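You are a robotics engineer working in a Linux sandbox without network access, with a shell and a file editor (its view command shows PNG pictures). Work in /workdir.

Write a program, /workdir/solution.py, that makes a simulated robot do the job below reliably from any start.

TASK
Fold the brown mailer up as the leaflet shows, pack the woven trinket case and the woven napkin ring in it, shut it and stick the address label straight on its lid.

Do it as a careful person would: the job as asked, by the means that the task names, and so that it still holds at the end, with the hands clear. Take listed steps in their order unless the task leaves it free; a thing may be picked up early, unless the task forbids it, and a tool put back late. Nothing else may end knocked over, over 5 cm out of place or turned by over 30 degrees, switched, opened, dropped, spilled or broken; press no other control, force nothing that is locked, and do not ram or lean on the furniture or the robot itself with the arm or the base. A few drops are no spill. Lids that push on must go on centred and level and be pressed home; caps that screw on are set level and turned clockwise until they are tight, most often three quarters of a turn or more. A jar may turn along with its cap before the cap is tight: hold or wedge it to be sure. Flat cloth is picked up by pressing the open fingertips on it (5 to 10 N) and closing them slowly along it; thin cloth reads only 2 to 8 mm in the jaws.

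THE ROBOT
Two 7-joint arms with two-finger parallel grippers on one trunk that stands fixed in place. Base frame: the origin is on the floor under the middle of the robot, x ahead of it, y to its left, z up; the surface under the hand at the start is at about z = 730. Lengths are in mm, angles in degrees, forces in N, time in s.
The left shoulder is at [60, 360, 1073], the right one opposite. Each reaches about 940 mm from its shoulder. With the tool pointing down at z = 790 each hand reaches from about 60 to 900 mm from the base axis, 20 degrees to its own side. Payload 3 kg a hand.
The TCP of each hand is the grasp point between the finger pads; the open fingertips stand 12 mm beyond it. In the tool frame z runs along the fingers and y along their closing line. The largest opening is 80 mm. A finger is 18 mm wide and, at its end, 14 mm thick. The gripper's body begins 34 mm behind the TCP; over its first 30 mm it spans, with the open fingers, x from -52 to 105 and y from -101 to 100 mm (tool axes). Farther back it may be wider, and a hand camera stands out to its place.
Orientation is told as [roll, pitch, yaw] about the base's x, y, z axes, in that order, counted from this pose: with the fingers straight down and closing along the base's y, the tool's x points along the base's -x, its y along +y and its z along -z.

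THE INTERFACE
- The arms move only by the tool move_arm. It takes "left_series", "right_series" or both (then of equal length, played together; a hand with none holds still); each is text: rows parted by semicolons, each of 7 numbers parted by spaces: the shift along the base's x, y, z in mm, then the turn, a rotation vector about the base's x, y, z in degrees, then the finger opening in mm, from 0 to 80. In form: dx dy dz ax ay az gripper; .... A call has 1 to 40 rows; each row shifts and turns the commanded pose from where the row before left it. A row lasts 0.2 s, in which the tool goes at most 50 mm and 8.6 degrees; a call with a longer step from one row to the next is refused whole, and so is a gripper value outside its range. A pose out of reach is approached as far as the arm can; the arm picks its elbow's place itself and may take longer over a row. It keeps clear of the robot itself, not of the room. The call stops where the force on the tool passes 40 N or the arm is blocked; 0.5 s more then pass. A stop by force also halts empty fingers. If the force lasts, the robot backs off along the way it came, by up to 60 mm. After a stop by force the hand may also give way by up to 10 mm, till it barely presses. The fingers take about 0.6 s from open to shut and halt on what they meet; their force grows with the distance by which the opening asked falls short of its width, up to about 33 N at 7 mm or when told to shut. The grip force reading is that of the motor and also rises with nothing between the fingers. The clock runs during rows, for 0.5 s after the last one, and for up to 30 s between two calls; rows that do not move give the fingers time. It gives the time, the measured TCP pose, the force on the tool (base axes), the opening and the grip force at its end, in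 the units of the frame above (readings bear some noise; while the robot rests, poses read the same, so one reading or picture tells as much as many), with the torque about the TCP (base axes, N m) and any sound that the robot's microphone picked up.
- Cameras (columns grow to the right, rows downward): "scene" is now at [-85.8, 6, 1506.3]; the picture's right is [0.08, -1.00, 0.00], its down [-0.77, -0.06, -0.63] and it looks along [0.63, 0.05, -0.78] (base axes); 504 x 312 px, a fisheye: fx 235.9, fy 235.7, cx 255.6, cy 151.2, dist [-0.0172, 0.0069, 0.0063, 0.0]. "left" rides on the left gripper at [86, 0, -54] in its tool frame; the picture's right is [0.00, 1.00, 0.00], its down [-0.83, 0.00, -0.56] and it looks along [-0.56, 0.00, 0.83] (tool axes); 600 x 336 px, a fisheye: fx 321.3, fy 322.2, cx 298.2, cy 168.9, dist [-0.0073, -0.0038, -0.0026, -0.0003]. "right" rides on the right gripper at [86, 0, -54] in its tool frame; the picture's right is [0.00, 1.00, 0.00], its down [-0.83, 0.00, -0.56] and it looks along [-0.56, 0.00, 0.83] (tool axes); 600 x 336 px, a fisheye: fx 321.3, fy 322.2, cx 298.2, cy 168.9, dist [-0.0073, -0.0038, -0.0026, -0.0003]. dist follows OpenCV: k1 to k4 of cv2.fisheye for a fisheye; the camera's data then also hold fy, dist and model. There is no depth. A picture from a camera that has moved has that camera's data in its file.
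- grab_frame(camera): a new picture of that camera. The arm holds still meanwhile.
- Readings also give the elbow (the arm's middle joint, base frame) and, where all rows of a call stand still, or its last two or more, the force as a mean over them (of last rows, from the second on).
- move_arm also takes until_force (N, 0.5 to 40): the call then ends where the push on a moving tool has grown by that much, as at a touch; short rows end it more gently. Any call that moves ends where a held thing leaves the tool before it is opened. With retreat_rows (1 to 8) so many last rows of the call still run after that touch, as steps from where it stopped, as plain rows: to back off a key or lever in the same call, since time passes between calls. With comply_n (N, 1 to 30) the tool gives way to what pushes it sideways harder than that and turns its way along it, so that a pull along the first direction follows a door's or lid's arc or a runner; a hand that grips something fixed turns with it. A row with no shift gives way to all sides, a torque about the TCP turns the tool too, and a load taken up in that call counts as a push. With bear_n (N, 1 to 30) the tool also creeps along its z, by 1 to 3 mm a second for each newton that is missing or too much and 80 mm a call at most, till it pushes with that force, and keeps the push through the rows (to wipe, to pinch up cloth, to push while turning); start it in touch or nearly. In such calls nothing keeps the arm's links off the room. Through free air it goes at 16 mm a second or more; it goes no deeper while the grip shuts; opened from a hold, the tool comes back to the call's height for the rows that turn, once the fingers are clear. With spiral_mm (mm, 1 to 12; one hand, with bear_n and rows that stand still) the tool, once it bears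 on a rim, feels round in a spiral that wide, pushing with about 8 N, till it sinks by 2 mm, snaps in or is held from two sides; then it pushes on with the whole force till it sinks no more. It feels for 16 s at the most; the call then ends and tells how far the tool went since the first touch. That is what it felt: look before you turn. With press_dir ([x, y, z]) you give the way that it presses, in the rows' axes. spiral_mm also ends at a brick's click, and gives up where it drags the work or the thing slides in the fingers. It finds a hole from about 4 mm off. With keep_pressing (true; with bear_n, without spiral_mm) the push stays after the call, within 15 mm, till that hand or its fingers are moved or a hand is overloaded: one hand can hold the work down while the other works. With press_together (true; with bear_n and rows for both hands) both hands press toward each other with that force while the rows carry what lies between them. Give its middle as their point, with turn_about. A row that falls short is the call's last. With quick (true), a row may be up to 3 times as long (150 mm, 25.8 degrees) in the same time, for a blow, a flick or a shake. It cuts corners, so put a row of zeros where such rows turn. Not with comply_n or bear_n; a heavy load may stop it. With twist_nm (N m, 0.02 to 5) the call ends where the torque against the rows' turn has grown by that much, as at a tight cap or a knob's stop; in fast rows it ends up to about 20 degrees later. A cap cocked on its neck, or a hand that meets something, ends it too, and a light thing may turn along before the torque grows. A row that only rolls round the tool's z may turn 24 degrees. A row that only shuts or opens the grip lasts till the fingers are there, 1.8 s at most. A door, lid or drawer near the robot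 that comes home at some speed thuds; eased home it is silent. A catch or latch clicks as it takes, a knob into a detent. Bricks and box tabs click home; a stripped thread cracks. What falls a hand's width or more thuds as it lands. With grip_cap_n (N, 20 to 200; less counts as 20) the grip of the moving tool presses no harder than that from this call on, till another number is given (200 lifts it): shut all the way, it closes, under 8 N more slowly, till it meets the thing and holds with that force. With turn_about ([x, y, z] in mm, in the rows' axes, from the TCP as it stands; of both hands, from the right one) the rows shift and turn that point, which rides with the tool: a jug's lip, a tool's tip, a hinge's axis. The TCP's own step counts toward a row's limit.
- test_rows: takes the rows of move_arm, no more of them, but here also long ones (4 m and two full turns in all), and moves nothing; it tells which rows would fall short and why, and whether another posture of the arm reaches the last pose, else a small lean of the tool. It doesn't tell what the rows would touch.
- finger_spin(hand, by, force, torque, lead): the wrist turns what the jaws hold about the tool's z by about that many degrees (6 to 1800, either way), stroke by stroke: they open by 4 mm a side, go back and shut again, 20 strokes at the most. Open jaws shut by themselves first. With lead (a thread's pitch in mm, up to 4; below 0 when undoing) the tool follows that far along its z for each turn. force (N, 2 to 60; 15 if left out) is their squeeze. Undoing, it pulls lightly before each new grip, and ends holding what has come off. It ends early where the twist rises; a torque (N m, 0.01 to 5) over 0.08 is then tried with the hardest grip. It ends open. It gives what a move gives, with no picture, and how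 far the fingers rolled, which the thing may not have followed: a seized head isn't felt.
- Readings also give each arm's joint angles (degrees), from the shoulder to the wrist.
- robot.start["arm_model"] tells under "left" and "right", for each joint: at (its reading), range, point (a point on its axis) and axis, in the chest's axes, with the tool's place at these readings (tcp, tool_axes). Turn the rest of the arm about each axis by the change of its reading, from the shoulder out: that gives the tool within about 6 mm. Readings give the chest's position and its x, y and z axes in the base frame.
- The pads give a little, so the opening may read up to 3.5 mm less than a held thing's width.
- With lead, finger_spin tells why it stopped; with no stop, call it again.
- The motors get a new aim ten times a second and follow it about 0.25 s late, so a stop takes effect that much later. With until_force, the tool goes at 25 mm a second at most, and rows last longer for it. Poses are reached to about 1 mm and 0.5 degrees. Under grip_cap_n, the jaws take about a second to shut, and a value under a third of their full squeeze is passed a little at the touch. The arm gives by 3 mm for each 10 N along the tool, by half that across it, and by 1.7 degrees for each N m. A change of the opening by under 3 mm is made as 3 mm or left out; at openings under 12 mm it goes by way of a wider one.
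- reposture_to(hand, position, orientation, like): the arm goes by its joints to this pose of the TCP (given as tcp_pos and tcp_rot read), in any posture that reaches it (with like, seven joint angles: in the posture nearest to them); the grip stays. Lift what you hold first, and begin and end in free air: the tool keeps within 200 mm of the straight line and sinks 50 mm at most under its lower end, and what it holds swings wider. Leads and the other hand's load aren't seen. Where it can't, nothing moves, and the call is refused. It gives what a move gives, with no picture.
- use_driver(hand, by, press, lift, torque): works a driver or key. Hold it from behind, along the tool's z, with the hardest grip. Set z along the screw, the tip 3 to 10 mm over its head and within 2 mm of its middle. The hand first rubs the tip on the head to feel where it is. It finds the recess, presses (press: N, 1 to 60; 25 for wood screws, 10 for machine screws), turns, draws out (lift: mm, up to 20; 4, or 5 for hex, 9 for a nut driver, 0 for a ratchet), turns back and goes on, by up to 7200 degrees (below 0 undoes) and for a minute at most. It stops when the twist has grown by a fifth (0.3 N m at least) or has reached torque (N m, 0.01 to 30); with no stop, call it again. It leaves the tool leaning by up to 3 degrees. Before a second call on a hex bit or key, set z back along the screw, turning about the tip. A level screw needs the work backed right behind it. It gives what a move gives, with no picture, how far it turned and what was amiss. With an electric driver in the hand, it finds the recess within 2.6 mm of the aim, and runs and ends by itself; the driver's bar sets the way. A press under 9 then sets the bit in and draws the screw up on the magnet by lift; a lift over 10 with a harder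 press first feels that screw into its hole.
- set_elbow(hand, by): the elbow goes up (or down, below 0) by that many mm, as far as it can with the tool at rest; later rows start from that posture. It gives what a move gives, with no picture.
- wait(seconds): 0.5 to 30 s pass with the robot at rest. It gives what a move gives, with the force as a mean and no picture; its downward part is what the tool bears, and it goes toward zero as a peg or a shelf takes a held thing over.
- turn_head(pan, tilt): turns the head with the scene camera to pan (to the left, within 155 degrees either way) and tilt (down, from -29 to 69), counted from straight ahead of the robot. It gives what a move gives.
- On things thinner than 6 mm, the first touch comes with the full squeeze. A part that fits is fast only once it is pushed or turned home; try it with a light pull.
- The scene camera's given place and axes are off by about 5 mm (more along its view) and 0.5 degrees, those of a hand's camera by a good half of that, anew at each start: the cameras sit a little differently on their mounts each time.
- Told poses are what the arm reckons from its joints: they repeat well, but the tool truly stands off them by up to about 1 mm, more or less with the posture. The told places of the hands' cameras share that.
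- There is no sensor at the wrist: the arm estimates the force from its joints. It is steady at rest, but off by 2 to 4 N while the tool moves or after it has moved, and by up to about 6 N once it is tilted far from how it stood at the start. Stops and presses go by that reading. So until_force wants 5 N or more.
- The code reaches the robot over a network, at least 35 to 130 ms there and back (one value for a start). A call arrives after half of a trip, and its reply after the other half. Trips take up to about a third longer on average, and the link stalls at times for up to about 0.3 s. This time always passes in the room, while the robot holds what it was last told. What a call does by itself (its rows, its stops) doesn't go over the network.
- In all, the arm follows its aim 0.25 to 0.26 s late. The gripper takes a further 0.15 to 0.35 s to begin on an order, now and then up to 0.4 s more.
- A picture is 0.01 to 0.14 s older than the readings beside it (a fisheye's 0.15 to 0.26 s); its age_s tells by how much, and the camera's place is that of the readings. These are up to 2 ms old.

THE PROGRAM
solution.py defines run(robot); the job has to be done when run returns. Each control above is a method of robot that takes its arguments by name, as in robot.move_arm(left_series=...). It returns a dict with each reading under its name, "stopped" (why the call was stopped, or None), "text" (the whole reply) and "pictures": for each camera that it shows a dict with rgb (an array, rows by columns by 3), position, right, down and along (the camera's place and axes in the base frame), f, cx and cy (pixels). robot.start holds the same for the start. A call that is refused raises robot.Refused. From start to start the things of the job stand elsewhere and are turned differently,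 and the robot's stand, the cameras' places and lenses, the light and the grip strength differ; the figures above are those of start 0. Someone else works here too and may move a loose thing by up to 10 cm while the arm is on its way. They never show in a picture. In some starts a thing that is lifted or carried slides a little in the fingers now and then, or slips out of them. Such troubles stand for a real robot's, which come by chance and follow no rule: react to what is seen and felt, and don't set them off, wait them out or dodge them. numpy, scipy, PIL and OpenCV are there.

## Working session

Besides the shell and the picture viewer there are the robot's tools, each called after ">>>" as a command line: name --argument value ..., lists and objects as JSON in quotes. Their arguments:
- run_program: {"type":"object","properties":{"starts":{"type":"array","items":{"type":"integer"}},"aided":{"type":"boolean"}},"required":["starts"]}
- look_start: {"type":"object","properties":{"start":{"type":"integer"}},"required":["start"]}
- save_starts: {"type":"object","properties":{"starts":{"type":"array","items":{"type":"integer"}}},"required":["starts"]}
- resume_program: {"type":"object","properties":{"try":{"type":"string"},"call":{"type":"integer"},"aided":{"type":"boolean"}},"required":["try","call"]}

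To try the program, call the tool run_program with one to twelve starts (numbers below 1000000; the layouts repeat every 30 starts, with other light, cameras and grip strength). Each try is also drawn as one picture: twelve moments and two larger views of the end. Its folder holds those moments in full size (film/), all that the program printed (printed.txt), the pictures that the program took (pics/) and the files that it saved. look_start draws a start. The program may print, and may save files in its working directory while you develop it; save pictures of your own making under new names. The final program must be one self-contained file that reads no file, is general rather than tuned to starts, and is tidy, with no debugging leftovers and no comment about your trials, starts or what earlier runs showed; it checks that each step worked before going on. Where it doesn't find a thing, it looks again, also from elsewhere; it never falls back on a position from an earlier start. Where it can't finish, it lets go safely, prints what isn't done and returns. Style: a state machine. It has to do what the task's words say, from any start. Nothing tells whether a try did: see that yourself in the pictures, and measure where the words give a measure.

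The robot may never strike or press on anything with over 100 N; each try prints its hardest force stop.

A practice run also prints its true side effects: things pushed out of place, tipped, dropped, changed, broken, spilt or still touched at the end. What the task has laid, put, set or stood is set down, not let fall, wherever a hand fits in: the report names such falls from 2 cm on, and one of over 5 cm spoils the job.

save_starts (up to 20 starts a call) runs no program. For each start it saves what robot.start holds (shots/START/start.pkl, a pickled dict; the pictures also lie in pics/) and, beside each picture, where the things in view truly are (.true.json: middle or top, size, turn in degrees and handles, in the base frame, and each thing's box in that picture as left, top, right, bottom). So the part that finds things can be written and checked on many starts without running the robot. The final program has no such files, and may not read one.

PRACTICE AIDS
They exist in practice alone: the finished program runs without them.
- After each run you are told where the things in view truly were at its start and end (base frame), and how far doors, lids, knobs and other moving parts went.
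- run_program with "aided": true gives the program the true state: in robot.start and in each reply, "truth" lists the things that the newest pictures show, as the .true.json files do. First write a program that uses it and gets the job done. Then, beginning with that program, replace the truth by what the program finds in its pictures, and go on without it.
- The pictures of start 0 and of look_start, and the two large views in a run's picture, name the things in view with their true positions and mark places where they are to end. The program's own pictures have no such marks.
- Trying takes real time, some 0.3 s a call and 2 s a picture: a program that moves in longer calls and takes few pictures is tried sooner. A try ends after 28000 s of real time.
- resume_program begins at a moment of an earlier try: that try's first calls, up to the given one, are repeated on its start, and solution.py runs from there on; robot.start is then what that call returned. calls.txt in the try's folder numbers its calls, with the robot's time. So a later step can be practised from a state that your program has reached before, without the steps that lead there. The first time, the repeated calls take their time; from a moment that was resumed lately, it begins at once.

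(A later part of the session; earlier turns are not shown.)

>>> run_program --starts '[0,2,10,17,23,29]' --aided true

```text
start 0: the program ran to its end; ended at 598 s after 355 calls; force stops 0; side effects: none; picture: runs/075_start0/film.png
truly, at the start (base frame, mm): brown mailer middle [410.0, -30.0, 731.0], turned -84.0 degrees; woven trinket case middle [421.0, 275.0, 741.0], turned -167.0 degrees; brown mailer inside top [414.0, -30.0, 733.0], turned -84.0 degrees; woven napkin ring middle [534.0, 216.0, 740.0], turned 26.0 degrees; address label middle [689.0, -242.0, 805.0], turned -92.0 degrees; label feeder middle [732.0, -243.0, 767.0], turned -92.0 degrees; brown mailer right lid wing middle [578.0, -116.0, 731.0], turned to 0.0 degrees (shut 90.0, open 0.0); brown mailer right back ear middle [499.0, -134.0, 731.0], turned to 0.0 degrees (shut 90.0, open 0.0); brown mailer right inner wall middle [429.0, -214.0, 731.0], turned to -0.0 degrees (shut 90.0, open 0.0); brown mailer right wall top middle [425.0, -183.0, 731.0], turned to -0.0 degrees (shut 90.0, open 0.0); brown mailer right outer wall middle [422.0, -152.0, 731.0], turned to -0.0 degrees (shut 90.0, open 0.0); brown mailer lid middle [567.0, -14.0, 731.0], turned to -0.0 degrees (shut 90.0, open 0.0); brown mailer tuck flap middle [642.0, -6.0, 731.0], turned to -0.0 degrees (shut 90.0, open 0.0); brown mailer back wall middle [489.0, -22.0, 731.0], turned to -0.0 degrees (shut 90.0, open 0.0); brown mailer right front ear middle [343.0, -150.0, 731.0], turned to -0.0 degrees (shut 90.0, open 0.0); brown mailer left lid wing middle [557.0, 88.0, 731.0], turned to 0.0 degrees (shut 90.0, open 0.0)
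truly, at the end (base frame, mm): address label middle [689.0, -242.0, 805.0], turned -92.0 degrees; label feeder middle [732.0, -243.0, 767.0], turned -92.0 degrees; brown mailer left wall top middle [437.0, 91.0, 789.0], turned to 88.2 degrees (shut 90.0, open 0.0); brown mailer left lid wing middle [434.0, 82.0, 802.0], turned to 91.4 degrees (shut 90.0, open 0.0); brown mailer right wall top middle [438.0, -89.0, 789.0], turned to 90.1 degrees (shut 90.0, open 0.0); brown mailer right lid wing middle [435.0, -79.0, 802.0], turned to 95.0 degrees (shut 90.0, open 0.0); brown mailer left outer wall middle [437.0, 94.0, 760.0], turned to 89.5 degrees (shut 90.0, open 0.0); brown mailer right outer wall middle [438.0, -93.0, 760.0], turned to 89.5 degrees (shut 90.0, open 0.0)
truly, parts that move: brown mailer right lid wing turns from 90 (shut) to 0 (open) degrees: 0 at the start, 0 to 172 on the way, 95 at the end; brown mailer right back ear turns from 90 (shut) to 0 (open) degrees: 0 at the start, 0 to 148 on the way, 89.5 at the end; brown mailer right inner wall turns from 90 (shut) to 0 (open) degrees: -0 at the start, -0 to 110.4 on the way, 89.1 at the end; brown mailer right wall top turns from 90 (shut) to 0 (open) degrees: -0 at the start, -0 to 98.5 on the way, 90.1 at the end; brown mailer right outer wall turns from 90 (shut) to 0 (open) degrees: -0 at the start, -0 to 90.4 on the way, 89.5 at the end; brown mailer lid turns from 90 (shut) to 0 (open) degrees: -0 at the start, -1.4 to 85.6 on the way, 51.9 at the end; brown mailer tuck flap turns from 90 (shut) to 0 (open) degrees: -0 at the start, -0 to 145.3 on the way, 71.4 at the end; brown mailer back wall turns from 90 (shut) to 0 (open) degrees: -0 at the start, -0 to 138.7 on the way, 91.2 at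 the end

start 2: the program ran to its end; ended at 627 s after 365 calls; force stops 0; side effects: none; picture: runs/075_start2/film.png
truly, at the start (base frame, mm): brown mailer middle [386.0, -5.0, 731.0], turned -50.0 degrees; woven trinket case middle [605.0, 314.0, 741.0], turned 91.0 degrees; brown mailer inside top [389.0, -3.0, 733.0], turned -50.0 degrees; woven napkin ring middle [492.0, 381.0, 740.0], turned 28.0 degrees; address label middle [525.0, -267.0, 805.0], turned -61.0 degrees; label feeder middle [563.0, -246.0, 767.0], turned -61.0 degrees; brown mailer right inner wall middle [506.0, -146.0, 731.0], turned to -0.0 degrees (shut 90.0, open 0.0); brown mailer right wall top middle [485.0, -122.0, 731.0], turned to -0.0 degrees (shut 90.0, open 0.0); brown mailer right outer wall middle [465.0, -98.0, 731.0], turned to -0.0 degrees (shut 90.0, open 0.0); brown mailer right back ear middle [518.0, -40.0, 731.0], turned to 0.0 degrees (shut 90.0, open 0.0); brown mailer left lid wing middle [440.0, 176.0, 731.0], turned to 0.0 degrees (shut 90.0, open 0.0); brown mailer tuck flap middle [563.0, 146.0, 731.0], turned to -0.0 degrees (shut 90.0, open 0.0); brown mailer right front ear middle [399.0, -142.0, 731.0], turned to -0.0 degrees (shut 90.0, open 0.0); brown mailer right lid wing middle [573.0, 20.0, 731.0], turned to 0.0 degrees (shut 90.0, open 0.0); brown mailer lid middle [506.0, 98.0, 731.0], turned to -0.0 degrees (shut 90.0, open 0.0); brown mailer back wall middle [447.0, 47.0, 731.0], turned to -0.0 degrees (shut 90.0, open 0.0)
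truly, at the end (base frame, mm): brown mailer middle [493.0, 208.0, 731.0], turned -89.0 degrees; woven trinket case middle [620.0, 320.0, 741.0], turned 91.0 degrees; brown mailer inside top [497.0, 208.0, 733.0], turned -89.0 degrees; woven napkin ring middle [380.0, 382.0, 740.0], turned 29.0 degrees; address label middle [525.0, -267.0, 805.0], turned -61.0 degrees; brown mailer left lid wing middle [543.0, 311.0, 839.0], turned to 1.0 degrees (shut 90.0, open 0.0); brown mailer tuck flap middle [545.0, 209.0, 913.0], turned to 0.4 degrees (shut 90.0, open 0.0); brown mailer left wall top middle [491.0, 298.0, 789.0], turned to 89.4 degrees (shut 90.0, open 0.0); brown mailer lid middle [545.0, 209.0, 838.0], turned to 0.3 degrees (shut 90.0, open 0.0); brown mailer left outer wall middle [491.0, 301.0, 760.0], turned to 89.5 degrees (shut 90.0, open 0.0); brown mailer left back ear middle [521.0, 299.0, 759.0], turned to 89.4 degrees (shut 90.0, open 0.0); brown mailer left inner wall middle [491.0, 294.0, 761.0], turned to 89.9 degrees (shut 90.0, open 0.0); label feeder middle [563.0, -246.0, 767.0], turned -61.0 degrees; brown mailer back wall middle [544.0, 209.0, 760.0], turned to 89.5 degrees (shut 90.0, open 0.0); brown mailer front wall middle [441.0, 207.0, 760.0], turned to 89.4 degrees (shut 90.0, open 0.0); brown mailer right lid wing middle [546.0, 106.0, 839.0], turned to 0.8 degrees (shut 90.0, open 0.0)
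truly, parts that move: brown mailer right inner wall turns from 90 (shut) to 0 (open) degrees: -0 at the start, -0 to 110.4 on the way, 97.3 at the end; brown mailer right wall top turns from 90 (shut) to 0 (open) degrees: -0 at the start, -0 to 98.1 on the way, 81.9 at the end; brown mailer right outer wall turns from 90 (shut) to 0 (open) degrees: -0 at the start, -0.1 to 90.5 on the way, 89.6 at the end; brown mailer right back ear turns from 90 (shut) to 0 (open) degrees: 0 at the start, 0 to 148.6 on the way, 89.4 at the end; brown mailer left lid wing turns from 90 (shut) to 0 (open) degrees: 0 at the start, -0.6 to 1.5 on the way, 1 at the end; brown mailer tuck flap turns from 90 (shut) to 0 (open) degrees: -0 at the start, -0 to 1 on the way, 0.4 at the end; brown mailer right front ear turns from 90 (shut) to 0 (open) degrees: -0 at the start, -0 to 156.8 on the way, 89.4 at the end; brown mailer right lid wing turns from 90 (shut) to 0 (open) degrees: 0 at the start, -0.9 to 0.8 on the way, 0.8 at the end

start 10: the program ran to its end; ended at 675 s after 385 calls; force stops 0; side effects: none; picture: runs/075_start10/film.png
truly, at the start (base frame, mm): brown mailer middle [387.0, -66.0, 731.0], turned -103.0 degrees; woven trinket case middle [566.0, 305.0, 741.0], turned -110.0 degrees; brown mailer inside top [391.0, -67.0, 733.0], turned -103.0 degrees; woven napkin ring middle [426.0, 247.0, 740.0], turned -10.0 degrees; address label middle [467.0, -346.0, 805.0], turned -70.0 degrees; label feeder middle [508.0, -331.0, 767.0], turned -70.0 degrees; brown mailer right lid wing middle [518.0, -202.0, 731.0], turned to 0.0 degrees (shut 90.0, open 0.0); brown mailer right back ear middle [438.0, -193.0, 731.0], turned to 0.0 degrees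 (shut 90.0, open 0.0); brown mailer right wall top middle [352.0, -216.0, 731.0], turned to -0.0 degrees (shut 90.0, open 0.0); brown mailer right outer wall middle [359.0, -185.0, 731.0], turned to -0.0 degrees (shut 90.0, open 0.0); brown mailer lid middle [541.0, -102.0, 731.0], turned to -0.0 degrees (shut 90.0, open 0.0); brown mailer right inner wall middle [345.0, -246.0, 731.0], turned to -0.0 degrees (shut 90.0, open 0.0); brown mailer back wall middle [465.0, -84.0, 731.0], turned to -0.0 degrees (shut 90.0, open 0.0); brown mailer tuck flap middle [614.0, -120.0, 731.0], turned to -0.0 degrees (shut 90.0, open 0.0); brown mailer right front ear middle [285.0, -157.0, 731.0], turned to -0.0 degrees (shut 90.0, open 0.0); brown mailer left lid wing middle [565.0, -3.0, 731.0], turned to 0.0 degrees (shut 90.0, open 0.0)
truly, at the end (base frame, mm): address label middle [499.0, 131.0, 788.0], turned -88.0 degrees; label feeder middle [510.0, -330.0, 767.0], turned -70.0 degrees; brown mailer left wall top middle [492.0, 242.0, 789.0], turned to 89.4 degrees (shut 90.0, open 0.0); brown mailer left outer wall middle [491.0, 245.0, 760.0], turned to 89.5 degrees (shut 90.0, open 0.0); brown mailer left lid wing middle [493.0, 233.0, 766.0], turned to 90.6 degrees (shut 90.0, open 0.0); brown mailer left inner wall middle [492.0, 238.0, 761.0], turned to 89.8 degrees (shut 90.0, open 0.0); brown mailer lid middle [495.0, 152.0, 786.0], turned to 91.5 degrees (shut 90.0, open 0.0); brown mailer back wall middle [546.0, 153.0, 760.0], turned to 91.2 degrees (shut 90.0, open 0.0); brown mailer tuck flap middle [446.0, 150.0, 759.0], turned to 88.1 degrees (shut 90.0, open 0.0); brown mailer front wall middle [443.0, 150.0, 760.0], turned to 89.3 degrees (shut 90.0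, open 0.0); brown mailer right wall top middle [498.0, 62.0, 789.0], turned to 87.0 degrees (shut 90.0, open 0.0)
truly, parts that move: brown mailer right lid wing turns from 90 (shut) to 0 (open) degrees: 0 at the start, -0.2 to 172 on the way, 95.3 at the end; brown mailer right back ear turns from 90 (shut) to 0 (open) degrees: 0 at the start, 0 to 146.6 on the way, 89.4 at the end; brown mailer right wall top turns from 90 (shut) to 0 (open) degrees: -0 at the start, -0 to 98.1 on the way, 87 at the end; brown mailer right outer wall turns from 90 (shut) to 0 (open) degrees: -0 at the start, -0 to 90.4 on the way, 89.5 at the end; brown mailer lid turns from 90 (shut) to 0 (open) degrees: -0 at the start, -1.5 to 91.5 on the way, 91.5 at the end; brown mailer right inner wall turns from 90 (shut) to 0 (open) degrees: -0 at the start, -0 to 109.8 on the way, 92.2 at the end; brown mailer back wall turns from 90 (shut) to 0 (open) degrees: -0 at the start, -0 to 138.7 on the way, 91.2 at the end; brown mailer tuck flap turns from 90 (shut) to 0 (open) degrees: -0 at the start, -1 to 122.8 on the way, 88.1 at the end

start 17: the program ran to its end; ended at 685 s after 385 calls; force stops 0; side effects: none; picture: runs/075_start17/film.png
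truly, at the start (base frame, mm): brown mailer middle [429.0, 20.0, 731.0], turned -110.0 degrees; woven trinket case middle [578.0, 261.0, 741.0], turned -82.0 degrees; brown mailer inside top [432.0, 19.0, 733.0], turned -110.0 degrees; woven napkin ring middle [471.0, 399.0, 740.0], turned -64.0 degrees; address label middle [529.0, -264.0, 805.0], turned -105.0 degrees; label feeder middle [570.0, -275.0, 767.0], turned -105.0 degrees; leaflet middle [805.0, -45.0, 863.0], turned -95.0 degrees; brown mailer tuck flap middle [647.0, -61.0, 731.0], turned to -0.0 degrees (shut 90.0, open 0.0); brown mailer right lid wing middle [542.0, -131.0, 731.0], turned to 0.0 degrees (shut 90.0, open 0.0); brown mailer left inner wall middle [493.0, 194.0, 731.0], turned to -0.0 degrees (shut 90.0, open 0.0); brown mailer lid middle [577.0, -35.0, 731.0], turned to -0.0 degrees (shut 90.0, open 0.0); brown mailer left wall top middle [482.0, 165.0, 731.0], turned to -0.0 degrees (shut 90.0, open 0.0); brown mailer right back ear middle [463.0, -112.0, 731.0], turned to 0.0 degrees (shut 90.0, open 0.0); brown mailer left outer wall middle [471.0, 135.0, 731.0], turned to -0.0 degrees (shut 90.0, open 0.0); brown mailer left back ear middle [541.0, 98.0, 731.0], turned to 0.0 degrees (shut 90.0, open 0.0); brown mailer back wall middle [504.0, -8.0, 731.0], turned to -0.0 degrees (shut 90.0, open 0.0)
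truly, at the end (base frame, mm): address label middle [470.0, 129.0, 788.0], turned -88.0 degrees; label feeder middle [570.0, -275.0, 767.0], turned -105.0 degrees; brown mailer left wall top middle [467.0, 242.0, 789.0], turned to 88.6 degrees (shut 90.0, open 0.0); brown mailer left outer wall middle [467.0, 246.0, 760.0], turned to 89.5 degrees (shut 90.0, open 0.0); brown mailer left inner wall middle [467.0, 239.0, 761.0], turned to 90.7 degrees (shut 90.0, open 0.0); brown mailer lid middle [469.0, 152.0, 786.0], turned to 91.5 degrees (shut 90.0, open 0.0); brown mailer back wall middle [519.0, 153.0, 760.0], turned to 91.2 degrees (shut 90.0, open 0.0); brown mailer tuck flap middle [419.0, 151.0, 759.0], turned to 88.0 degrees (shut 90.0, open 0.0); brown mailer front wall middle [416.0, 151.0, 760.0], turned to 89.3 degrees (shut 90.0, open 0.0); brown mailer right wall top middle [470.0, 62.0, 789.0], turned to 90.1 degrees (shut 90.0, open 0.0)
truly, parts that move: brown mailer tuck flap turns from 90 (shut) to 0 (open) degrees: -0 at the start, -0 to 122 on the way, 88 at the end; brown mailer right lid wing turns from 90 (shut) to 0 (open) degrees: 0 at the start, -0.3 to 172 on the way, 96.3 at the end; brown mailer left inner wall turns from 90 (shut) to 0 (open) degrees: -0 at the start, -0 to 119.9 on the way, 90.7 at the end; brown mailer lid turns from 90 (shut) to 0 (open) degrees: -0 at the start, -1.9 to 91.5 on the way, 91.5 at the end; brown mailer left wall top turns from 90 (shut) to 0 (open) degrees: -0 at the start, -0 to 90.7 on the way, 88.6 at the end; brown mailer right back ear turns from 90 (shut) to 0 (open) degrees: 0 at the start, 0 to 146.8 on the way, 89.4 at the end; brown mailer left outer wall turns from 90 (shut) to 0 (open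) degrees: -0 at the start, -2.6 to 90.8 on the way, 89.5 at the end; brown mailer left back ear turns from 90 (shut) to 0 (open) degrees: 0 at the start, -1.3 to 146.2 on the way, 89.4 at the end

start 23: the program ran to its end; ended at 633 s after 355 calls; force stops 0; side effects: none; picture: runs/075_start23/film.png
truly, at the start (base frame, mm): brown mailer middle [376.0, 153.0, 731.0], turned -90.0 degrees; woven trinket case middle [546.0, 373.0, 741.0], turned 39.0 degrees; brown mailer inside top [380.0, 153.0, 733.0], turned -90.0 degrees; woven napkin ring middle [648.0, 365.0, 740.0], turned -64.0 degrees; address label middle [435.0, -253.0, 805.0], turned -105.0 degrees; brown mailer left wall top middle [375.0, 307.0, 731.0], turned to -0.0 degrees (shut 90.0, open 0.0); brown mailer left outer wall middle [376.0, 275.0, 731.0], turned to -0.0 degrees (shut 90.0, open 0.0); brown mailer left inner wall middle [375.0, 338.0, 731.0], turned to 0.0 degrees (shut 90.0, open 0.0); brown mailer left back ear middle [454.0, 266.0, 731.0], turned to 0.0 degrees (shut 90.0, open 0.0); brown mailer left front ear middle [297.0, 266.0, 731.0], turned to -0.0 degrees (shut 90.0, open 0.0); brown mailer left lid wing middle [534.0, 257.0, 731.0], turned to 0.0 degrees (shut 90.0, open 0.0); brown mailer right lid wing middle [535.0, 51.0, 731.0], turned to 0.0 degrees (shut 90.0, open 0.0); leaflet middle [841.0, 130.0, 863.0], turned -87.0 degrees; brown mailer back wall middle [456.0, 154.0, 731.0], turned to -0.0 degrees (shut 90.0, open 0.0); brown mailer tuck flap middle [609.0, 154.0, 731.0], turned to -0.0 degrees (shut 90.0, open 0.0); brown mailer lid middle [534.0, 154.0, 731.0], turned to -0.0 degrees (shut 90.0, open 0.0)
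truly, at the end (base frame, mm): address label middle [507.0, 186.0, 788.0], turned -91.0 degrees; brown mailer left wall top middle [502.0, 302.0, 789.0], turned to 88.7 degrees (shut 90.0, open 0.0); brown mailer left outer wall middle [502.0, 306.0, 760.0], turned to 89.5 degrees (shut 90.0, open 0.0); brown mailer left lid wing middle [503.0, 293.0, 766.0], turned to 91.4 degrees (shut 90.0, open 0.0); brown mailer left inner wall middle [502.0, 298.0, 761.0], turned to 90.6 degrees (shut 90.0, open 0.0); label feeder middle [477.0, -265.0, 767.0], turned -105.0 degrees; brown mailer lid middle [502.0, 212.0, 786.0], turned to 91.5 degrees (shut 90.0, open 0.0); brown mailer back wall middle [552.0, 212.0, 760.0], turned to 91.2 degrees (shut 90.0, open 0.0); brown mailer front wall middle [450.0, 212.0, 760.0], turned to 89.3 degrees (shut 90.0, open 0.0); brown mailer tuck flap middle [453.0, 212.0, 759.0], turned to 88.0 degrees (shut 90.0, open 0.0); brown mailer right wall top middle [501.0, 122.0, 789.0], turned to 89.5 degrees (shut 90.0, open 0.0); brown mailer right inner wall middle [501.0, 126.0, 761.0], turned to 89.8 degrees (shut 90.0, open 0.0); brown mailer right outer wall middle [501.0, 118.0, 760.0], turned to 89.5 degrees (shut 90.0, open 0.0)
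truly, parts that move: brown mailer left wall top turns from 90 (shut) to 0 (open) degrees: -0 at the start, -0 to 90.3 on the way, 88.7 at the end; brown mailer left outer wall turns from 90 (shut) to 0 (open) degrees: -0 at the start, -2.4 to 90.5 on the way, 89.5 at the end; brown mailer left inner wall turns from 90 (shut) to 0 (open) degrees: 0 at the start, 0 to 115.5 on the way, 90.6 at the end; brown mailer left back ear turns from 90 (shut) to 0 (open) degrees: 0 at the start, -1.5 to 147 on the way, 89.4 at the end; brown mailer left front ear turns from 90 (shut) to 0 (open) degrees: -0 at the start, -0 to 150.4 on the way, 89.4 at the end; brown mailer left lid wing turns from 90 (shut) to 0 (open) degrees: 0 at the start, -0.3 to 172 on the way, 91.4 at the end; brown mailer right lid wing turns from 90 (shut) to 0 (open) degrees: 0 at the start, -0.1 to 172 on the way, 94.4 at the end; brown mailer back wall turns from 90 (shut) to 0 (open) degrees: -0 at the start, -0 to 138.7 on the way, 91.2 at the end

start 29: the program ran to its end; ended at 712 s after 395 calls; force stops 0; side effects: none; picture: runs/075_start29/film.png
truly, at the start (base frame, mm): brown mailer middle [404.0, 3.0, 731.0], turned -104.0 degrees; woven trinket case middle [553.0, 268.0, 741.0], turned -6.0 degrees; brown mailer inside top [408.0, 2.0, 733.0], turned -104.0 degrees; woven napkin ring middle [464.0, 394.0, 740.0], turned -22.0 degrees; address label middle [506.0, -271.0, 805.0], turned -108.0 degrees; brown mailer right lid wing middle [534.0, -135.0, 731.0], turned to 0.0 degrees (shut 90.0, open 0.0); brown mailer lid middle [558.0, -35.0, 731.0], turned to -0.0 degrees (shut 90.0, open 0.0); brown mailer right back ear middle [453.0, -125.0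, 731.0], turned to 0.0 degrees (shut 90.0, open 0.0); brown mailer back wall middle [482.0, -17.0, 731.0], turned to -0.0 degrees (shut 90.0, open 0.0); brown mailer tuck flap middle [630.0, -53.0, 731.0], turned to -0.0 degrees (shut 90.0, open 0.0); brown mailer left inner wall middle [448.0, 182.0, 731.0], turned to -0.0 degrees (shut 90.0, open 0.0); label feeder middle [547.0, -285.0, 767.0], turned -108.0 degrees; brown mailer left lid wing middle [583.0, 64.0, 731.0], turned to 0.0 degrees (shut 90.0, open 0.0); brown mailer right outer wall middle [375.0, -116.0, 731.0], turned to -0.0 degrees (shut 90.0, open 0.0); brown mailer left wall top middle [441.0, 152.0, 731.0], turned to -0.0 degrees (shut 90.0, open 0.0); brown mailer right wall top middle [367.0, -147.0, 731.0], turned to -0.0 degrees (shut 90.0, open 0.0)
truly, at the end (base frame, mm): address label middle [503.0, 195.0, 788.0], turned -89.0 degrees; brown mailer left wall top middle [495.0, 313.0, 789.0], turned to 88.8 degrees (shut 90.0, open 0.0); brown mailer left outer wall middle [495.0, 316.0, 760.0], turned to 89.5 degrees (shut 90.0, open 0.0); brown mailer left lid wing middle [496.0, 304.0, 766.0], turned to 91.3 degrees (shut 90.0, open 0.0); brown mailer left inner wall middle [495.0, 309.0, 761.0], turned to 90.4 degrees (shut 90.0, open 0.0); label feeder middle [547.0, -285.0, 767.0], turned -108.0 degrees; brown mailer lid middle [497.0, 222.0, 786.0], turned to 91.5 degrees (shut 90.0, open 0.0); brown mailer back wall middle [547.0, 223.0, 760.0], turned to 91.2 degrees (shut 90.0, open 0.0); brown mailer front wall middle [444.0, 222.0, 760.0], turned to 89.3 degrees (shut 90.0, open 0.0); brown mailer tuck flap middle [447.0, 222.0, 759.0], turned to 88.0 degrees (shut 90.0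, open 0.0); brown mailer right wall top middle [497.0, 132.0, 788.0], turned to 90.9 degrees (shut 90.0, open 0.0); brown mailer right lid wing middle [498.0, 141.0, 765.0], turned to 91.1 degrees (shut 90.0, open 0.0); brown mailer right inner wall middle [497.0, 136.0, 761.0], turned to 88.3 degrees (shut 90.0, open 0.0); brown mailer right outer wall middle [497.0, 129.0, 760.0], turned to 89.5 degrees (shut 90.0, open 0.0)
truly, parts that move: brown mailer right lid wing turns from 90 (shut) to 0 (open) degrees: 0 at the start, 0 to 172 on the way, 91.1 at the end; brown mailer lid turns from 90 (shut) to 0 (open) degrees: -0 at the start, -1.7 to 91.5 on the way, 91.5 at the end; brown mailer right back ear turns from 90 (shut) to 0 (open) degrees: 0 at the start, -0.3 to 148.2 on the way, 89.4 at the end; brown mailer back wall turns from 90 (shut) to 0 (open) degrees: -0 at the start, -0 to 139 on the way, 91.2 at the end; brown mailer tuck flap turns from 90 (shut) to 0 (open) degrees: -0 at the start, -0.2 to 123.1 on the way, 88 at the end; brown mailer left inner wall turns from 90 (shut) to 0 (open) degrees: -0 at the start, -0 to 117.3 on the way, 90.4 at the end; brown mailer left lid wing turns from 90 (shut) to 0 (open) degrees: 0 at the start, -0.9 to 172 on the way, 91.3 at the end; brown mailer right outer wall turns from 90 (shut) to 0 (open) degrees: -0 at the start, -0 to 90.4 on the way, 89.5 at the end
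```

```bash
cd /workdir/fin; ./T 075_start0 "== shut_lid" "END" 230; ./T 075_start2 "== right_wall" "END" 200; for s in 10 17 23 29; do echo "-- $s"; grep -v "^[0-9]\|^  \|^==" ../runs/075_start$s/log.txt | cut -c1-150; grep -c "fall short" ../runs/075_start$s/log.txt; done
```

```text
## 075_start0
== shut_lid call 284 t467 cpu8 [ 35   3   9 131  -1  46  45] [ -18  -10    8  138    2   52 -102]
285 t470 shut_lid r[261,20,191] g79.9 F[0,-1,1] |  
286 t471 untwist r[260,20,190] g79.9 F[-1,-2,1] |  
287 t474 hold_fron l[-148,-61,147] g19.8 F[1,1,-2] |  
288 t476 untwist l[-148,-62,148] g19.8 F[0,0,1] |  
289 test every row is in reach
290 t477 hold_fron l[-78,-51,82] g19.8 F[-1,2,0] |  
291 t478 hold_fron l[-68,-53,34] g19.8 F[0,2,1] |  
292 t480 hold_fron l[-68,-52,34] g2.9 F[-1,2,2] | front=90 
293 t480 hold_fron l[-68,-52,34] g2.9 F[-1,-1,12] |  
294 t483 shut_lid r[115,101,106] g40.0 F[0,-3,2] |  
295 t486 shut_lid r[65,50,100] g40.0 F[1,-3,2] | Rwing=131 
296 t487 shut_lid r[59,52,95] g5.4 F[1,-4,3] | Rwing=172 
297 t488 shut_lid r[59,52,95] g5.4 F[1,-4,7] |  
298 t490 let_go l[-68,-51,34] g40.0 F[0,1,-1] |  
299 t490 let_go l[-80,-52,101] g40.0 F[1,1,-2] |  
300 t492 shut_lid l[-190,-52,172] g40.0 F[1,2,-2] |  
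301 t494 shut_lid l[-114,101,106] g40.0 F[-3,0,-3] |  
302 t497 shut_lid l[-64,49,100] g40.0 F[-4,-1,-2] | Lwing=132 
303 t499 shut_lid l[-58,52,97] g5.0 F[-4,0,1] | Lwing=172 
304 t502 shut_lid l[-150,43,135] g32.0 F[0,2,-3] | Lwing=92 
305 t505 shut_lid l[-11,109,197] g43.9 F[-1,1,1] |  
306 t509 shut_lid l[-11,47,162] g44.3 F[-2,0,4] | tuck=85 
307 t511 shut_lid l[-11,41,140] g38.9 F[0,1,5] | tuck=102 
308 t515 shut_lid r[151,44,134] g32.4 F[-3,-2,2] | Rwing=104 
309 t517 shut_lid r[103,-1,108] g50.4 F[0,-2,3] |  
310 t519 shut_lid r[77,31,108] g50.4 F[-1,-4,2] |  
311 t520 shut_lid r[87,31,108] g50.4 F[-1,-2,2] | Rwing=95 
312 t522 shut_lid r[178,-9,150] g50.4 F[-2,-1,1] |  
313 t524 shut_lid r[261,20,190] g50.4 F[-2,-1,1] |  
   fit 315 TRAY ['right'] q0.88 [458.2   1.1 -89.9] moved [-0.3  6.  -0.7] err [-1.1  2.2 -0.9]
316 t527 shut_lid l[-10,38,138] g31.7 F[-1,1,3] | mailer[457,0,732,-89,0] tuck=118 case[447,28,744,-166,0] !! stopped in row 3 (left hand): the held thing left the tool; the commanded pose is now the measured one 
317 t530 shut_lid l[-10,7,121] g31.3 F[1,2,1] | mailer[432,0,732,-90,0] back=91 tuck=140 ring[428,-45,744,25,0] case[430,29,744,-165,0] 
318 t534 shut_lid l[-9,-23,79] g31.7 F[0,-2,7] | mailer[429,0,739,-90,9] lid=62 tuck=145 ring[428,-46,752,26,9] case[430,29,752,-165,9] 
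319 t537 shut_lid l[-10,-42,78] g62.3 F[0,2,4] | mailer[436,0,731,-90,0] tuck=94 ring[432,-46,743,25,0] case[434,30,744,-165,0] 
320 t539 shut_lid l[-10,-45,63] g61.6 F[-1,-2,11] | lid=84 tuck=64 
321 t540 shut_lid l[-10,-45,61] g61.2 F[-4,-5,21] | tuck=57 
322 t547 shut_lid l[-9,-45,61] g61.6 F[-4,-4,21] |  
323 t548 shut_lid l[-10,-45,65] g61.9 F[0,2,0] | tuck=66 
324 t551 shut_lid l[-10,-46,134] g61.9 F[0,2,-2] | lid=52 tuck=71 
325 t556 locate l[0,-30,186] g79.9 F[-1,0,0] |  
326 t557 untwist l[0,-30,188] g79.9 F[-1,1,-2] |  
   fit 328 PARCEL ['left'] q0.06 [458.2   2.1 -89.2] moved [-0.9 -0.   0.7] err [-1.1 21.2  0.8]
   fit 328 PARCEL ['left'] q0.39 [429.    2.2 -89.9] moved [-1.1 -5.2 -0. ] err [-1.2 -8.   0.1]
329 t562 rest l[-441,519,278] g79.9 F[0,2,0] r[440,520,278] g79.9 F[1,0,1] |  
330 t564 untwist l[-441,520,278] g79.9 F[0,0,-2] |  
331 t565 untwist r[440,520,278] g79.9 F[0,0,1] |  
   fit 334 PARCEL ['scene'] q0.99 [445.4   2.3  90. ] moved [-1.3  0.4  0. ] err [  -1.3    8.4 -180. ]
335 t572 locate l[0,-30,187] g79.9 F[0,-2,-1] |  
336 t573 untwist l[0,-30,188] g79.9 F[1,-1,-2] |  
   fit 338 PARCEL ['left'] q0.46 [433.8   1.8  90.2] moved [-0.5 11.6  0.2] err [  -0.8   -3.2 -179.8]
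   fit 338 PARCEL ['left'] q0.16 [377.5  14.2  76. ] moved [ 1.2 12.  -0.1] err [-13.2 -59.5 166. ]
339 t579 rest l[-440,520,278] g79.9 F[0,1,-1] r[441,520,278] g79.9 F[1,-1,1] |  
340 t580 untwist l[-439,520,278] g79.9 F[-1,2,-2] |  
   fit 343 PARCEL ['scene'] q0.99 [445.5   2.3 -89.8] moved [ 0.5 -2.  -0.8] err [-1.3  8.5  0.2]
344 t586 locate l[2,-31,188] g79.9 F[-1,1,0] |  
345 t588 untwist l[1,-30,188] g79.9 F[-1,0,-2] |  
   fit 347 PARCEL ['left'] q0.51 [435.1   2.  -89.9] moved [  0.3 -10.3  -0.1] err [-1.  -1.9  0.1]
   fit 347 PARCEL ['left'] q0.51 [435.1   2.  -89.9] moved [ 0.3 -1.3 -0.1] err [-1.  -1.9  0.1]
348 t593 rest l[-440,520,278] g79.9 F[1,0,-1] r[440,520,278] g79.9 F[0,0,0] |  
349 t595 untwist l[-439,520,278] g79.9 F[-1,1,-1] |  
   fit 352 PARCEL ['scene'] q0.99 [445.4   2.4 -89.9] moved [-0.3 -0.6  0.1] err [-1.4  8.4  0.1]
TROUBLE shut_lid the mailer can't be made out
END t597 ring[432,-46,743,25,0] case[435,31,744,-165,0]
## 075_start2
== right_wall call 267 t461 cpu8 [ 25  10 -15 150   8  20   3] [ 39  40  12 115 -14  16 -30]
268 t464 hold_fron l[-148,-61,149] g39.7 F[0,-1,0] | back=88 
269 t466 untwist l[-147,-61,147] g39.7 F[-1,0,0] |  
270 test every row is in reach
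271 t468 hold_fron l[-77,-57,82] g39.7 F[-1,-1,0] |  
272 t469 hold_fron l[-67,-53,27] g39.7 F[0,-1,2] |  
273 t470 hold_fron l[-67,-53,27] g2.9 F[0,-1,3] |  
274 t471 hold_fron l[-67,-53,27] g2.9 F[0,-3,11] |  
275 t472 let_go r[68,-53,27] g39.7 F[-1,-2,3] |  
276 t474 let_go r[80,-53,95] g39.7 F[0,-2,1] |  
277 t475 locate_he r[203,-11,181] g79.7 F[-2,-3,3] |  
   fit 279 R1 ['right'] q0.92 [494.9 210.3 -90.1] moved [-2.   0.2 -0.1] err [-1.3 -0.1 -0.1]
280 t477 untwist r[202,-9,180] g79.7 F[0,-3,4] |  
281 test every row is in reach
282 t479 wedge_und r[258,-15,86] g0.0 F[-2,-1,2] |  
283 t481 wedge_und l[-70,-53,30] g2.9 F[2,-1,8] r[238,-15,7] g0.0 F[1,-3,4] | mailer[495,211,745,-90,8] 
284 t482 wedge_und r[211,-15,8] g0.0 F[2,-2,2] |  
285 t484 wedge_und l[-67,-52,27] g2.9 F[-2,-1,7] | mailer[496,211,732,-90,1] Rinner=5 Router=9 Rtop=5 
286 t488 fold_side r[109,-15,92] g0.0 F[2,-2,4] | Router=82 
287 t490 fold_side r[228,-16,116] g0.0 F[0,-1,1] | Rinner=1 Rtop=1 
288 t493 fold_side r[232,-9,51] g48.6 F[9,0,5] | Router=38 
289 t496 fold_side r[140,-11,95] g50.2 F[1,-2,0] | Rinner=20 Router=74 Rtop=14 
290 t498 fold_side r[100,-11,92] g49.9 F[2,-2,2] | RbackEar=90 Rinner=28 Router=90 Rtop=21 
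291 t501 fold_side r[86,-10,65] g69.8 F[1,-3,3] | Rinner=35 Rtop=54 
292 t503 fold_side r[82,-10,35] g65.9 F[-2,-4,2] | Rtop=91 
293 t504 fold_side r[84,-11,23] g38.4 F[-4,-3,5] | Rinner=52 Rtop=98 
294 t505 fold_side r[86,-11,20] g23.0 F[-6,-3,3] | Rinner=63 
295 t507 lock_wall r[86,-10,21] g18.2 F[1,-4,8] | Rinner=87 Rtop=80 
296 t509 lock_wall r[89,-10,21] g9.0 F[0,-2,3] | Rinner=110 Rtop=70 
297 t510 lock_wall r[89,-11,19] g18.2 F[-3,-3,2] | Rinner=98 Rtop=74 
298 t512 lock_wall r[90,-10,18] g10.2 F[1,-4,6] | Rinner=108 Rtop=70 
299 t514 bear r[89,-9,15] g11.5 F[7,-9,27] |  
300 t516 bear r[89,-9,15] g11.5 F[7,-8,28] |  
301 t518 bear r[89,-9,15] g11.2 F[6,-8,27] |  
302 t521 bear r[89,-9,15] g11.2 F[6,-6,28] |  
303 t523 bear r[89,-9,15] g11.2 F[7,-6,27] |  
304 t525 bear r[89,-9,15] g11.2 F[5,-6,25] |  
305 t526 lock_wall r[88,-9,15] g18.2 F[4,-5,24] |  
306 t527 let_up r[90,-11,16] g18.2 F[-2,-2,2] |  
307 t528 lock_wall r[90,-9,21] g18.2 F[-2,-2,1] |  
308 t530 lock_wall r[91,-9,20] g9.3 F[3,-4,11] |  
309 t532 bear r[90,-7,15] g9.3 F[6,-4,25] | Rinner=100 Rtop=80 !! heard: click 
310 t534 bear r[90,-7,14] g9.3 F[6,-4,25] |  
311 t537 lock_wall r[91,-8,15] g18.2 F[-1,-3,6] |  
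312 t538 let_up r[90,-10,16] g18.2 F[-1,-2,3] | Rinner=97 
313 t539 lock_wall r[90,-9,16] g30.4 F[-1,-2,3] |  
314 t540 lock_wall r[90,-9,86] g30.4 F[-1,-3,2] |  
315 t542 let_go l[-66,-54,26] g39.7 F[0,-1,0] | mailer[493,210,731,-90,0] front=89 
316 t543 let_go l[-78,-53,94] g39.7 F[0,-1,0] |  
317 t548 rest r[440,520,277] g79.7 F[-1,-3,2] |  
318 t549 untwist r[440,520,277] g79.7 F[-1,-1,2] |  
== pack call 318 t549 cpu9 [ -13    4   26  160   35   13 -111] [ -19  -10    9  138    2   52 -101]
319 t553 locate l[1,-19,228] g79.7 F[0,0,1] |  
320 t556 untwist l[0,-20,228] g79.7 F[1,0,0] |  
   fit 322 TRAY ['left'] q1.00 [491.4 209.1 -89.6] moved [ 1.2 -3.5  0.5] err [ 0.9 -1.6  0.4]
   thing 322 trinket case None err None
   thing 322 napkin ring None err None
323 t562 pick l[0,0,100] g71.7 F[0,0,1] |  
   thing 325 trinket case [618.  317.5] err [-2.  -2.5]
326 t564 pick l[0,0,36] g71.7 F[1,0,0] |  !! the left forearm leant on something, up to 18 N stopped in row 2 (left hand): the arm was blocked (forearm on something outside); the commanded pose is now
pack: stopped in row 2 (left hand): the arm was blocked (forearm on something outside); the commanded pose is now the measured one
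327 t565 withdraw l[0,0,36] g79.7 F[1,0,0] |  !! the left forearm leant on something, up to 10 N 
328 t568 withdraw l[0,-1,228] g79.7 F[1,0,0] |  !! the left forearm leant on something, up to 8 N 
329 t568 withdraw r[757,-98,278] g79.7 F[-1,-2,2] |  
330 t570 withdraw r[757,-98,278] g79.7 F[-1,-2,2] |  
== pack call 330 t570 cpu9 [   0    9    4  123   -1   48 -115] [ -19  -10    9  138    2   52 -101]
331 t574 locate l[1,-20,228] g79.7 F[0,0,0] |  
   fit 333 TRAY ['left'] q1.00 [491.  207.4 -89.6] moved [ 1.7 -0.4  0. ] err [ 0.6 -1.   0.4]
   thing 333 trinket case None err None
   thing 333 napkin ring None err None
334 t580 pick l[0,1,101] g71.7 F[0,0,0] |  
   thing 336 trinket case [617.8 317.5] err [-2.2 -2.5]
337 t582 pick l[1,0,36] g71.7 F[0,0,0] |  !! the left forearm leant on something, up to 21 N stopped in row 2 (left hand): the arm was blocked (forearm on something outside); the commanded pose is now
pack: stopped in row 2 (left hand): the arm was blocked (forearm on something outside); the commanded pose is now the measured one
338 t583 withdraw l[1,0,36] g79.7 F[1,0,1] |  !! the left forearm leant on something, up to 5 N 
339 t586 withdraw l[0,-1,227] g79.7 F[0,0,0] |  
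340 t586 withdraw r[757,-98,278] g79.7 F[-2,0,1] |  
341 t587 withdraw r[757,-98,278] g79.7 F[-2,0,1] |  
== pack call 341 t587 cpu9 [   0    9    4  122   -1   49 -115] [ -19  -10    9  138    2   52 -101]
342 t592 locate l[0,-20,227] g79.7 F[0,0,0] |  
   fit 344 TRAY ['left'] q1.00 [491.3 207.1 -89.2] moved [0.3 0.3 0.4] err [ 0.8 -1.7 -0.2]
   thing 344 trinket case None err None
   thing 344 napkin ring None err None
345 t597 pick l[0,0,100] g71.7 F[0,0,1] |  
   thing 347 trinket case [618.  317.4] err [-2.  -2.6]
348 t600 pick l[1,1,36] g71.7 F[0,-1,0] |  !! the left forearm leant on something, up to 21 N stopped in row 2 (left hand): the arm was blocked (forearm on something outside); the commanded pose is no
pack: stopped in row 2 (left hand): the arm was blocked (forearm on something outside); the commanded pose is now the measured one
349 t601 withdraw l[1,0,36] g79.7 F[0,0,0] |  !! the left forearm leant on something, up to 4 N 
350 t604 withdraw l[0,0,227] g79.7 F[0,0,0] |  
351 t604 withdraw r[757,-98,278] g79.7 F[-2,0,0] |  
352 t605 withdraw r[757,-98,278] g79.7 F[-2,0,0] |  
== pack call 352 t605 cpu9 [   1    9    4  122   -1   49 -115] [ -19  -10    9  138    2   52 -101]
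353 t609 locate l[0,-20,228] g79.7 F[0,0,0] |  
   fit 355 TRAY ['left'] q1.00 [491.5 207.  -89.1] moved [0.1 0.2 0.1] err [ 1.  -1.5 -0.1]
   thing 355 trinket case None err None
   thing 355 napkin ring None err None
356 t615 pick l[0,0,101] g71.7 F[0,0,1] |  
   thing 358 trinket case [618.1 317.3] err [-1.9 -2.7]
359 t618 pick l[1,2,37] g71.7 F[1,0,0] |  !! the left forearm leant on something, up to 21 N stopped in row 2 (left hand): the arm was blocked (forearm on something outside); the commanded pose is now
pack: stopped in row 2 (left hand): the arm was blocked (forearm on something outside); the commanded pose is now the measured one
360 t619 withdraw l[0,1,37] g79.7 F[0,0,0] |  !! the left forearm leant on something, up to 7 N 
361 t622 withdraw l[0,1,227] g79.7 F[1,0,-1] |  !! the left forearm leant on something, up to 4 N 
362 t622 withdraw r[757,-98,278] g79.7 F[-2,-2,1] |  
363 t623 withdraw r[757,-98,278] g79.7 F[-2,-2,1] |  
364 t625 rest l[-440,520,278] g79.7 F[0,0,0] r[440,520,278] g79.7 F[1,-2,2] |  
365 t626 untwist l[-440,520,278] g79.7 F[0,-1,0] |  
Not done: packing, shutting the lid, sticking the label on
END t626 ring[380,382,740,29,0] case[620,320,741,91,0]
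-- 10
The mailer is packed and labelled.
END t675 label[499,131,788,-88,3] mailer[495,152,731,-88,0] back=91 front=89 LbackEar=89 LfrontEar=89 Linner=90 Lwing=91 Louter=90 Ltop=89 lid=92 Rbac
0
-- 17
The mailer is packed and labelled.
END t685 label[470,129,788,-88,3] mailer[468,152,731,-89,0] back=91 front=89 LbackEar=89 LfrontEar=90 Linner=91 Lwing=92 Louter=90 Ltop=89 lid=92 Rbac
6
-- 23
The mailer is packed and labelled.
END t633 label[507,186,788,-91,3] mailer[501,212,731,-90,0] back=91 front=89 LbackEar=89 LfrontEar=89 Linner=91 Lwing=91 Louter=90 Ltop=89 lid=92 Rbac
1
-- 29
make_room: the fingers met the trinket case
The mailer is packed and labelled.
END t712 label[503,195,788,-89,3] mailer[496,222,731,-89,0] back=91 front=89 LbackEar=89 LfrontEar=89 Linner=90 Lwing=91 Louter=90 Ltop=89 lid=92 Rbac
1
```

```bash
cd /workdir/fin && grep -n "==\|case\|ring" ../runs/075_start2/log.txt | sed 's/ J\[\[.*//' | cut -c1-210 | head -60; for s in 10 17 23 29; do ./T 075_start$s "fit.*TRAY ..right" "== take_label" 170 | head -10; done
```

```text
1:== survey call 0 t0 cpu1 [  5 -10   5 136   1  55   9] [ 21  -3   5 126   0  57  26]
2:1 t3 rest l[-441,521,277] g80.0 F[1,0,1] r[440,521,278] g80.0 F[-2,-3,3] | label[525,-267,805,-61,0] mailer[386,-5,731,-50,0] feeder[563,-246,767,-61,0] ring[492,381,740,28,0] case[605,314,741,91,0] 
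6:   thing 6 trinket case [606.4 325.8] err [ 1.4 11.8]
7:   thing 6 napkin ring [488.3 390.9] err [-3.7  9.9]
9:== calibrate call 6 t9 cpu2 [ -18  -10    8  138    2   52 -101] [ -18  -10    8  138    2   52 -101]
20:== make_room call 16 t24 cpu3 [ 13 -17  11 153   4  44  20] [ 14 -11  19 146   5  44  29]
22:   thing 19 trinket case [604.7 312.8] err [-0.3 -1.2]
26:23 t35 carry l[0,0,40] g55.0 F[0,1,-1] | case[605,313,772,91,0] 
27:24 t36 carry l[0,0,40] g55.0 F[1,0,1] | case[620,320,772,91,0] 
28:25 t37 carry l[0,0,24] g55.0 F[0,1,0] | case[620,320,757,91,0] 
29:26 t39 feel_down l[0,0,8] g55.0 F[0,1,0] | case[620,320,741,91,0] !! touch 
35:   thing 33 napkin ring [491.5 380.4] err [-0.5 -0.6]
39:37 t53 carry l[-22,-1,40] g5.4 F[1,1,-1] | ring[491,380,771,27,0] 
40:38 t54 carry l[-22,-1,40] g5.4 F[0,0,-1] | ring[379,379,771,27,0] 
41:39 t55 carry l[-22,-1,24] g5.4 F[1,0,0] | ring[379,379,755,26,0] 
42:40 t57 feel_down l[-22,0,9] g5.4 F[0,1,1] | ring[379,379,741,27,0] !! touch 
46:== bring_to_brink call 43 t61 cpu3 [-19  -4  13 170   4  14 -10] [ 15 -11  19 146   5  44  29]
48:44 t66 bring_to_ l[-67,214,150] g0.0 F[1,0,0] r[79,547,154] g0.0 F[-1,-5,3] |  
52:50 t73 bring_to_ l[-67,214,9] g0.0 F[0,1,0] r[78,547,12] g0.0 F[0,-2,1] |  
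69:59 t87 bring_to_ l[-172,282,61] g0.0 F[0,0,0] r[144,438,74] g0.0 F[0,-3,0] |  !! left hand out of reach, approached as far as the arm can: row 3 (row 3: joint 4 at its end (1 is at the shoulder); short by 9.
70:bring_to_brink: out of reach, approached as far as the arm can: row 3 (row 3: joint 4 at its end (1 is at the shoulder); short by 9.0 mm and 0.0
73:== find_blank call 61 t90 cpu5 [ 13   2  25 174  -7   5 -45] [ 18  -6  20 140 -24  57 -52]
77:   thing 66 trinket case [621.1 333.6] err [ 1.1 13.6]
78:   thing 66 napkin ring [374.8 388.7] err [-4.2  9.7]
79:== make_room call 66 t98 cpu6 [ -26  -10   16  138    4   52 -103] [ -18  -10    8  138    2   52 -101]
81:   thing 69 trinket case [619.7 319.5] err [-0.3 -0.5]
85:73 t109 carry l[0,1,40] g55.0 F[0,1,0] | case[620,320,771,91,0] 
87:75 t111 carry l[0,0,24] g55.0 F[0,1,0] | case[620,320,755,91,0] 
88:76 t113 feel_down l[0,1,10] g54.7 F[0,1,0] | case[620,321,741,91,0] !! touch 
93:   thing 82 napkin ring [378.7 378.7] err [-0.3 -0.3]
97:86 t126 carry l[-22,0,40] g5.4 F[0,1,0] | ring[379,378,771,26,0] 
99:88 t128 carry l[-21,0,24] g5.4 F[0,0,0] | ring[380,379,755,26,0] 
100:89 t130 feel_down l[-22,0,9] g5.4 F[0,1,1] | ring[380,379,741,26,0] !! touch 
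104:== bring_to_brink call 92 t134 cpu6 [-32  -4  27 170   8  15 -13] [ -18  -10    8  138    2   52 -101]
106:93 t138 bring_to_ l[-179,433,151] g0.0 F[0,0,0] r[145,455,150] g0.0 F[0,-2,3] |  
110:99 t144 bring_to_ l[-170,434,9] g0.0 F[0,0,1] r[154,455,8] g0.0 F[-1,-2,2] |  
121:105 t153 bring_to_ l[-171,394,150] g0.0 F[0,0,-1] r[149,397,149] g0.0 F[-2,-1,2] |  
123:== raise_walls call 108 t154 cpu7 [  7  -8  24 159   7  29 -65] [ 11  -6  22 157   5  29  74]
146:132 t210 raise_wal l[-66,-53,31] g2.9 F[1,0,2] | mailer[496,210,733,-90,1] ring[380,382,740,29,0] 
158:== right_ears call 143 t221 cpu7 [  -1   20   19  153   56    2 -130] [   2  -32   18  172   38   41 -104]
181:== left_ears call 165 t272 cpu7 [  -1   20   19  153   56    2 -129] [  3  22  42 118 -25  54 -30]
216:== left_wall call 199 t337 cpu8 [  0   5  -4 127   0  53 -94] [ 39  40  12 115 -14  16 -30]
284:== right_wall call 267 t461 cpu8 [ 25  10 -15 150   8  20   3] [ 39  40  12 115 -14  16 -30]
335:== pack call 318 t549 cpu9 [ -13    4   26  160   35   13 -111] [ -19  -10    9  138    2   52 -101]
339:   thing 322 trinket case None err None
340:   thing 322 napkin ring None err None
342:   thing 325 trinket case [618.  317.5] err [-2.  -2.5]
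349:== pack call 330 t570 cpu9 [   0    9    4  123   -1   48 -115] [ -19  -10    9  138    2   52 -101]
352:   thing 333 trinket case None err None
353:   thing 333 napkin ring None err None
355:   thing 336 trinket case [617.8 317.5] err [-2.2 -2.5]
362:== pack call 341 t587 cpu9 [   0    9    4  122   -1   49 -115] [ -19  -10    9  138    2   52 -101]
365:   thing 344 trinket case None err None
366:   thing 344 napkin ring None err None
368:   thing 347 trinket case [618.  317.4] err [-2.  -2.6]
375:== pack call 352 t605 cpu9 [   1    9    4  122   -1   49 -115] [ -19  -10    9  138    2   52 -101]
378:   thing 355 trinket case None err None
379:   thing 355 napkin ring None err None
381:   thing 358 trinket case [618.1 317.3] err [-1.9 -2.7]
391:END t626 label[525,-267,805,-61,0] mailer[493,208,731,-89,0] back=90 front=89 LbackEar=89 LfrontEar=89 Linner=90 Louter=90 Ltop=89 RbackEar=89 RfrontEar=89 Rinner=97 Router=90 Rtop=82 feeder[563,-246,767,-6
## 075_start10
   fit 320 TRAY ['right'] q0.88 [496.6 153.7 -88.8] moved [-0.9  4.6  0.5] err [-1.7  0.6  0.2]
321 t549 shut_lid l[-11,9,123] g31.8 F[-2,0,4] | back=91 lid=22 tuck=123 
322 t553 shut_lid l[-11,-23,78] g32.9 F[0,-4,2] | mailer[498,152,731,-88,0] lid=65 ring[490,108,743,-1,0] case[489,183,744,-105,0] 
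323 t556 shut_lid l[-11,-42,78] g61.9 F[0,0,0] | mailer[495,153,731,-88,0] lid=71 tuck=103 ring[487,107,743,-1,0] case[486,184,744,-105,0] 
324 t558 shut_lid l[-11,-45,60] g61.9 F[2,-1,1] | lid=89 tuck=91 
325 t559 shut_lid l[-11,-45,57] g61.6 F[0,-3,5] | lid=92 tuck=88 
326 t566 shut_lid l[-11,-45,57] g61.6 F[0,-2,5] |  
327 t567 shut_lid l[-11,-45,66] g61.9 F[-1,-1,-3] |  
328 t569 shut_lid l[-11,-45,136] g61.9 F[1,-2,-2] |  
## 075_start17
   fit 320 TRAY ['right'] q0.87 [471.2 152.2 -88.9] moved [-2.3  7.9 -0.4] err [-2.1  3.3 -0.9]
321 t559 shut_lid l[-10,8,123] g32.5 F[1,2,5] | mailer[471,153,731,-89,0] back=91 lid=22 tuck=122 ring[462,109,743,-61,0] case[460,183,744,-80,0] 
322 t563 shut_lid l[-10,-23,78] g32.9 F[-1,-2,3] | lid=65 
323 t566 shut_lid l[-10,-43,78] g62.2 F[0,1,4] | mailer[468,153,731,-89,0] lid=71 tuck=103 ring[459,107,743,-61,0] 
324 t569 shut_lid l[-10,-45,60] g62.1 F[0,0,4] | lid=88 tuck=91 
325 t570 shut_lid l[-10,-45,57] g61.9 F[-2,-2,9] | lid=92 tuck=88 
326 t576 shut_lid l[-10,-45,57] g61.9 F[-2,-1,9] |  
327 t578 shut_lid l[-11,-45,66] g62.2 F[-1,0,0] |  
328 t580 shut_lid l[-10,-45,135] g62.2 F[-1,0,-1] |  
## 075_start23
   fit 287 TRAY ['right'] q0.88 [504.6 213.4 -90.4] moved [-2.6  5.  -0.3] err [-1.4  0.6 -0.4]
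288 t502 shut_lid l[-10,37,140] g30.1 F[-1,-1,4] | tuck=115 !! stopped in row 3 (left hand): the held thing left the tool; the commanded pose is now the measured one 
289 t504 shut_lid l[-10,8,121] g30.7 F[-2,3,5] | back=91 lid=22 tuck=128 
290 t508 shut_lid l[-10,-22,76] g31.0 F[0,3,4] | mailer[505,214,731,-90,0] lid=67 case[495,246,744,42,0] 
291 t511 shut_lid l[-10,-42,76] g62.1 F[-1,3,2] | mailer[500,213,731,-90,0] lid=73 tuck=102 ring[495,166,743,-42,0] case[492,246,744,42,0] 
292 t513 shut_lid l[-10,-45,58] g61.8 F[0,1,4] | lid=91 tuck=89 
293 t514 shut_lid l[-10,-44,57] g61.8 F[-3,1,13] |  
294 t521 shut_lid l[-10,-44,57] g61.8 F[-3,1,14] |  
295 t522 shut_lid l[-10,-45,63] g62.1 F[-2,2,-1] |  
## 075_start29
   fit 329 TRAY ['right'] q0.88 [500.6 217.8 -89.5] moved [-6.2  5.1 -0.2] err [-2.8  0.7 -0.5]
330 t584 shut_lid l[-11,8,123] g30.8 F[0,1,5] | mailer[502,221,731,-89,0] back=91 lid=24 tuck=123 ring[496,173,743,-6,0] case[492,247,744,-6,0] 
331 t587 shut_lid l[-11,-22,78] g31.3 F[2,0,1] | mailer[506,222,732,-89,0] lid=67 tuck=119 ring[500,172,743,-7,0] case[495,248,744,-5,0] 
332 t591 shut_lid l[-12,-42,78] g62.4 F[1,-1,4] | mailer[499,223,731,-89,0] lid=72 tuck=102 ring[493,171,743,-7,0] case[489,250,744,-6,0] 
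333 t593 shut_lid l[-12,-45,60] g62.4 F[-1,-2,4] | lid=89 tuck=91 
334 t594 shut_lid l[-12,-45,57] g62.1 F[-1,-4,12] | lid=92 tuck=88 
335 t601 shut_lid l[-12,-45,57] g62.1 F[-1,-4,12] |  
336 t603 shut_lid l[-11,-46,65] g62.4 F[-1,-1,0] |  
337 t605 shut_lid l[-12,-45,135] g62.4 F[0,-1,-1] |  
```

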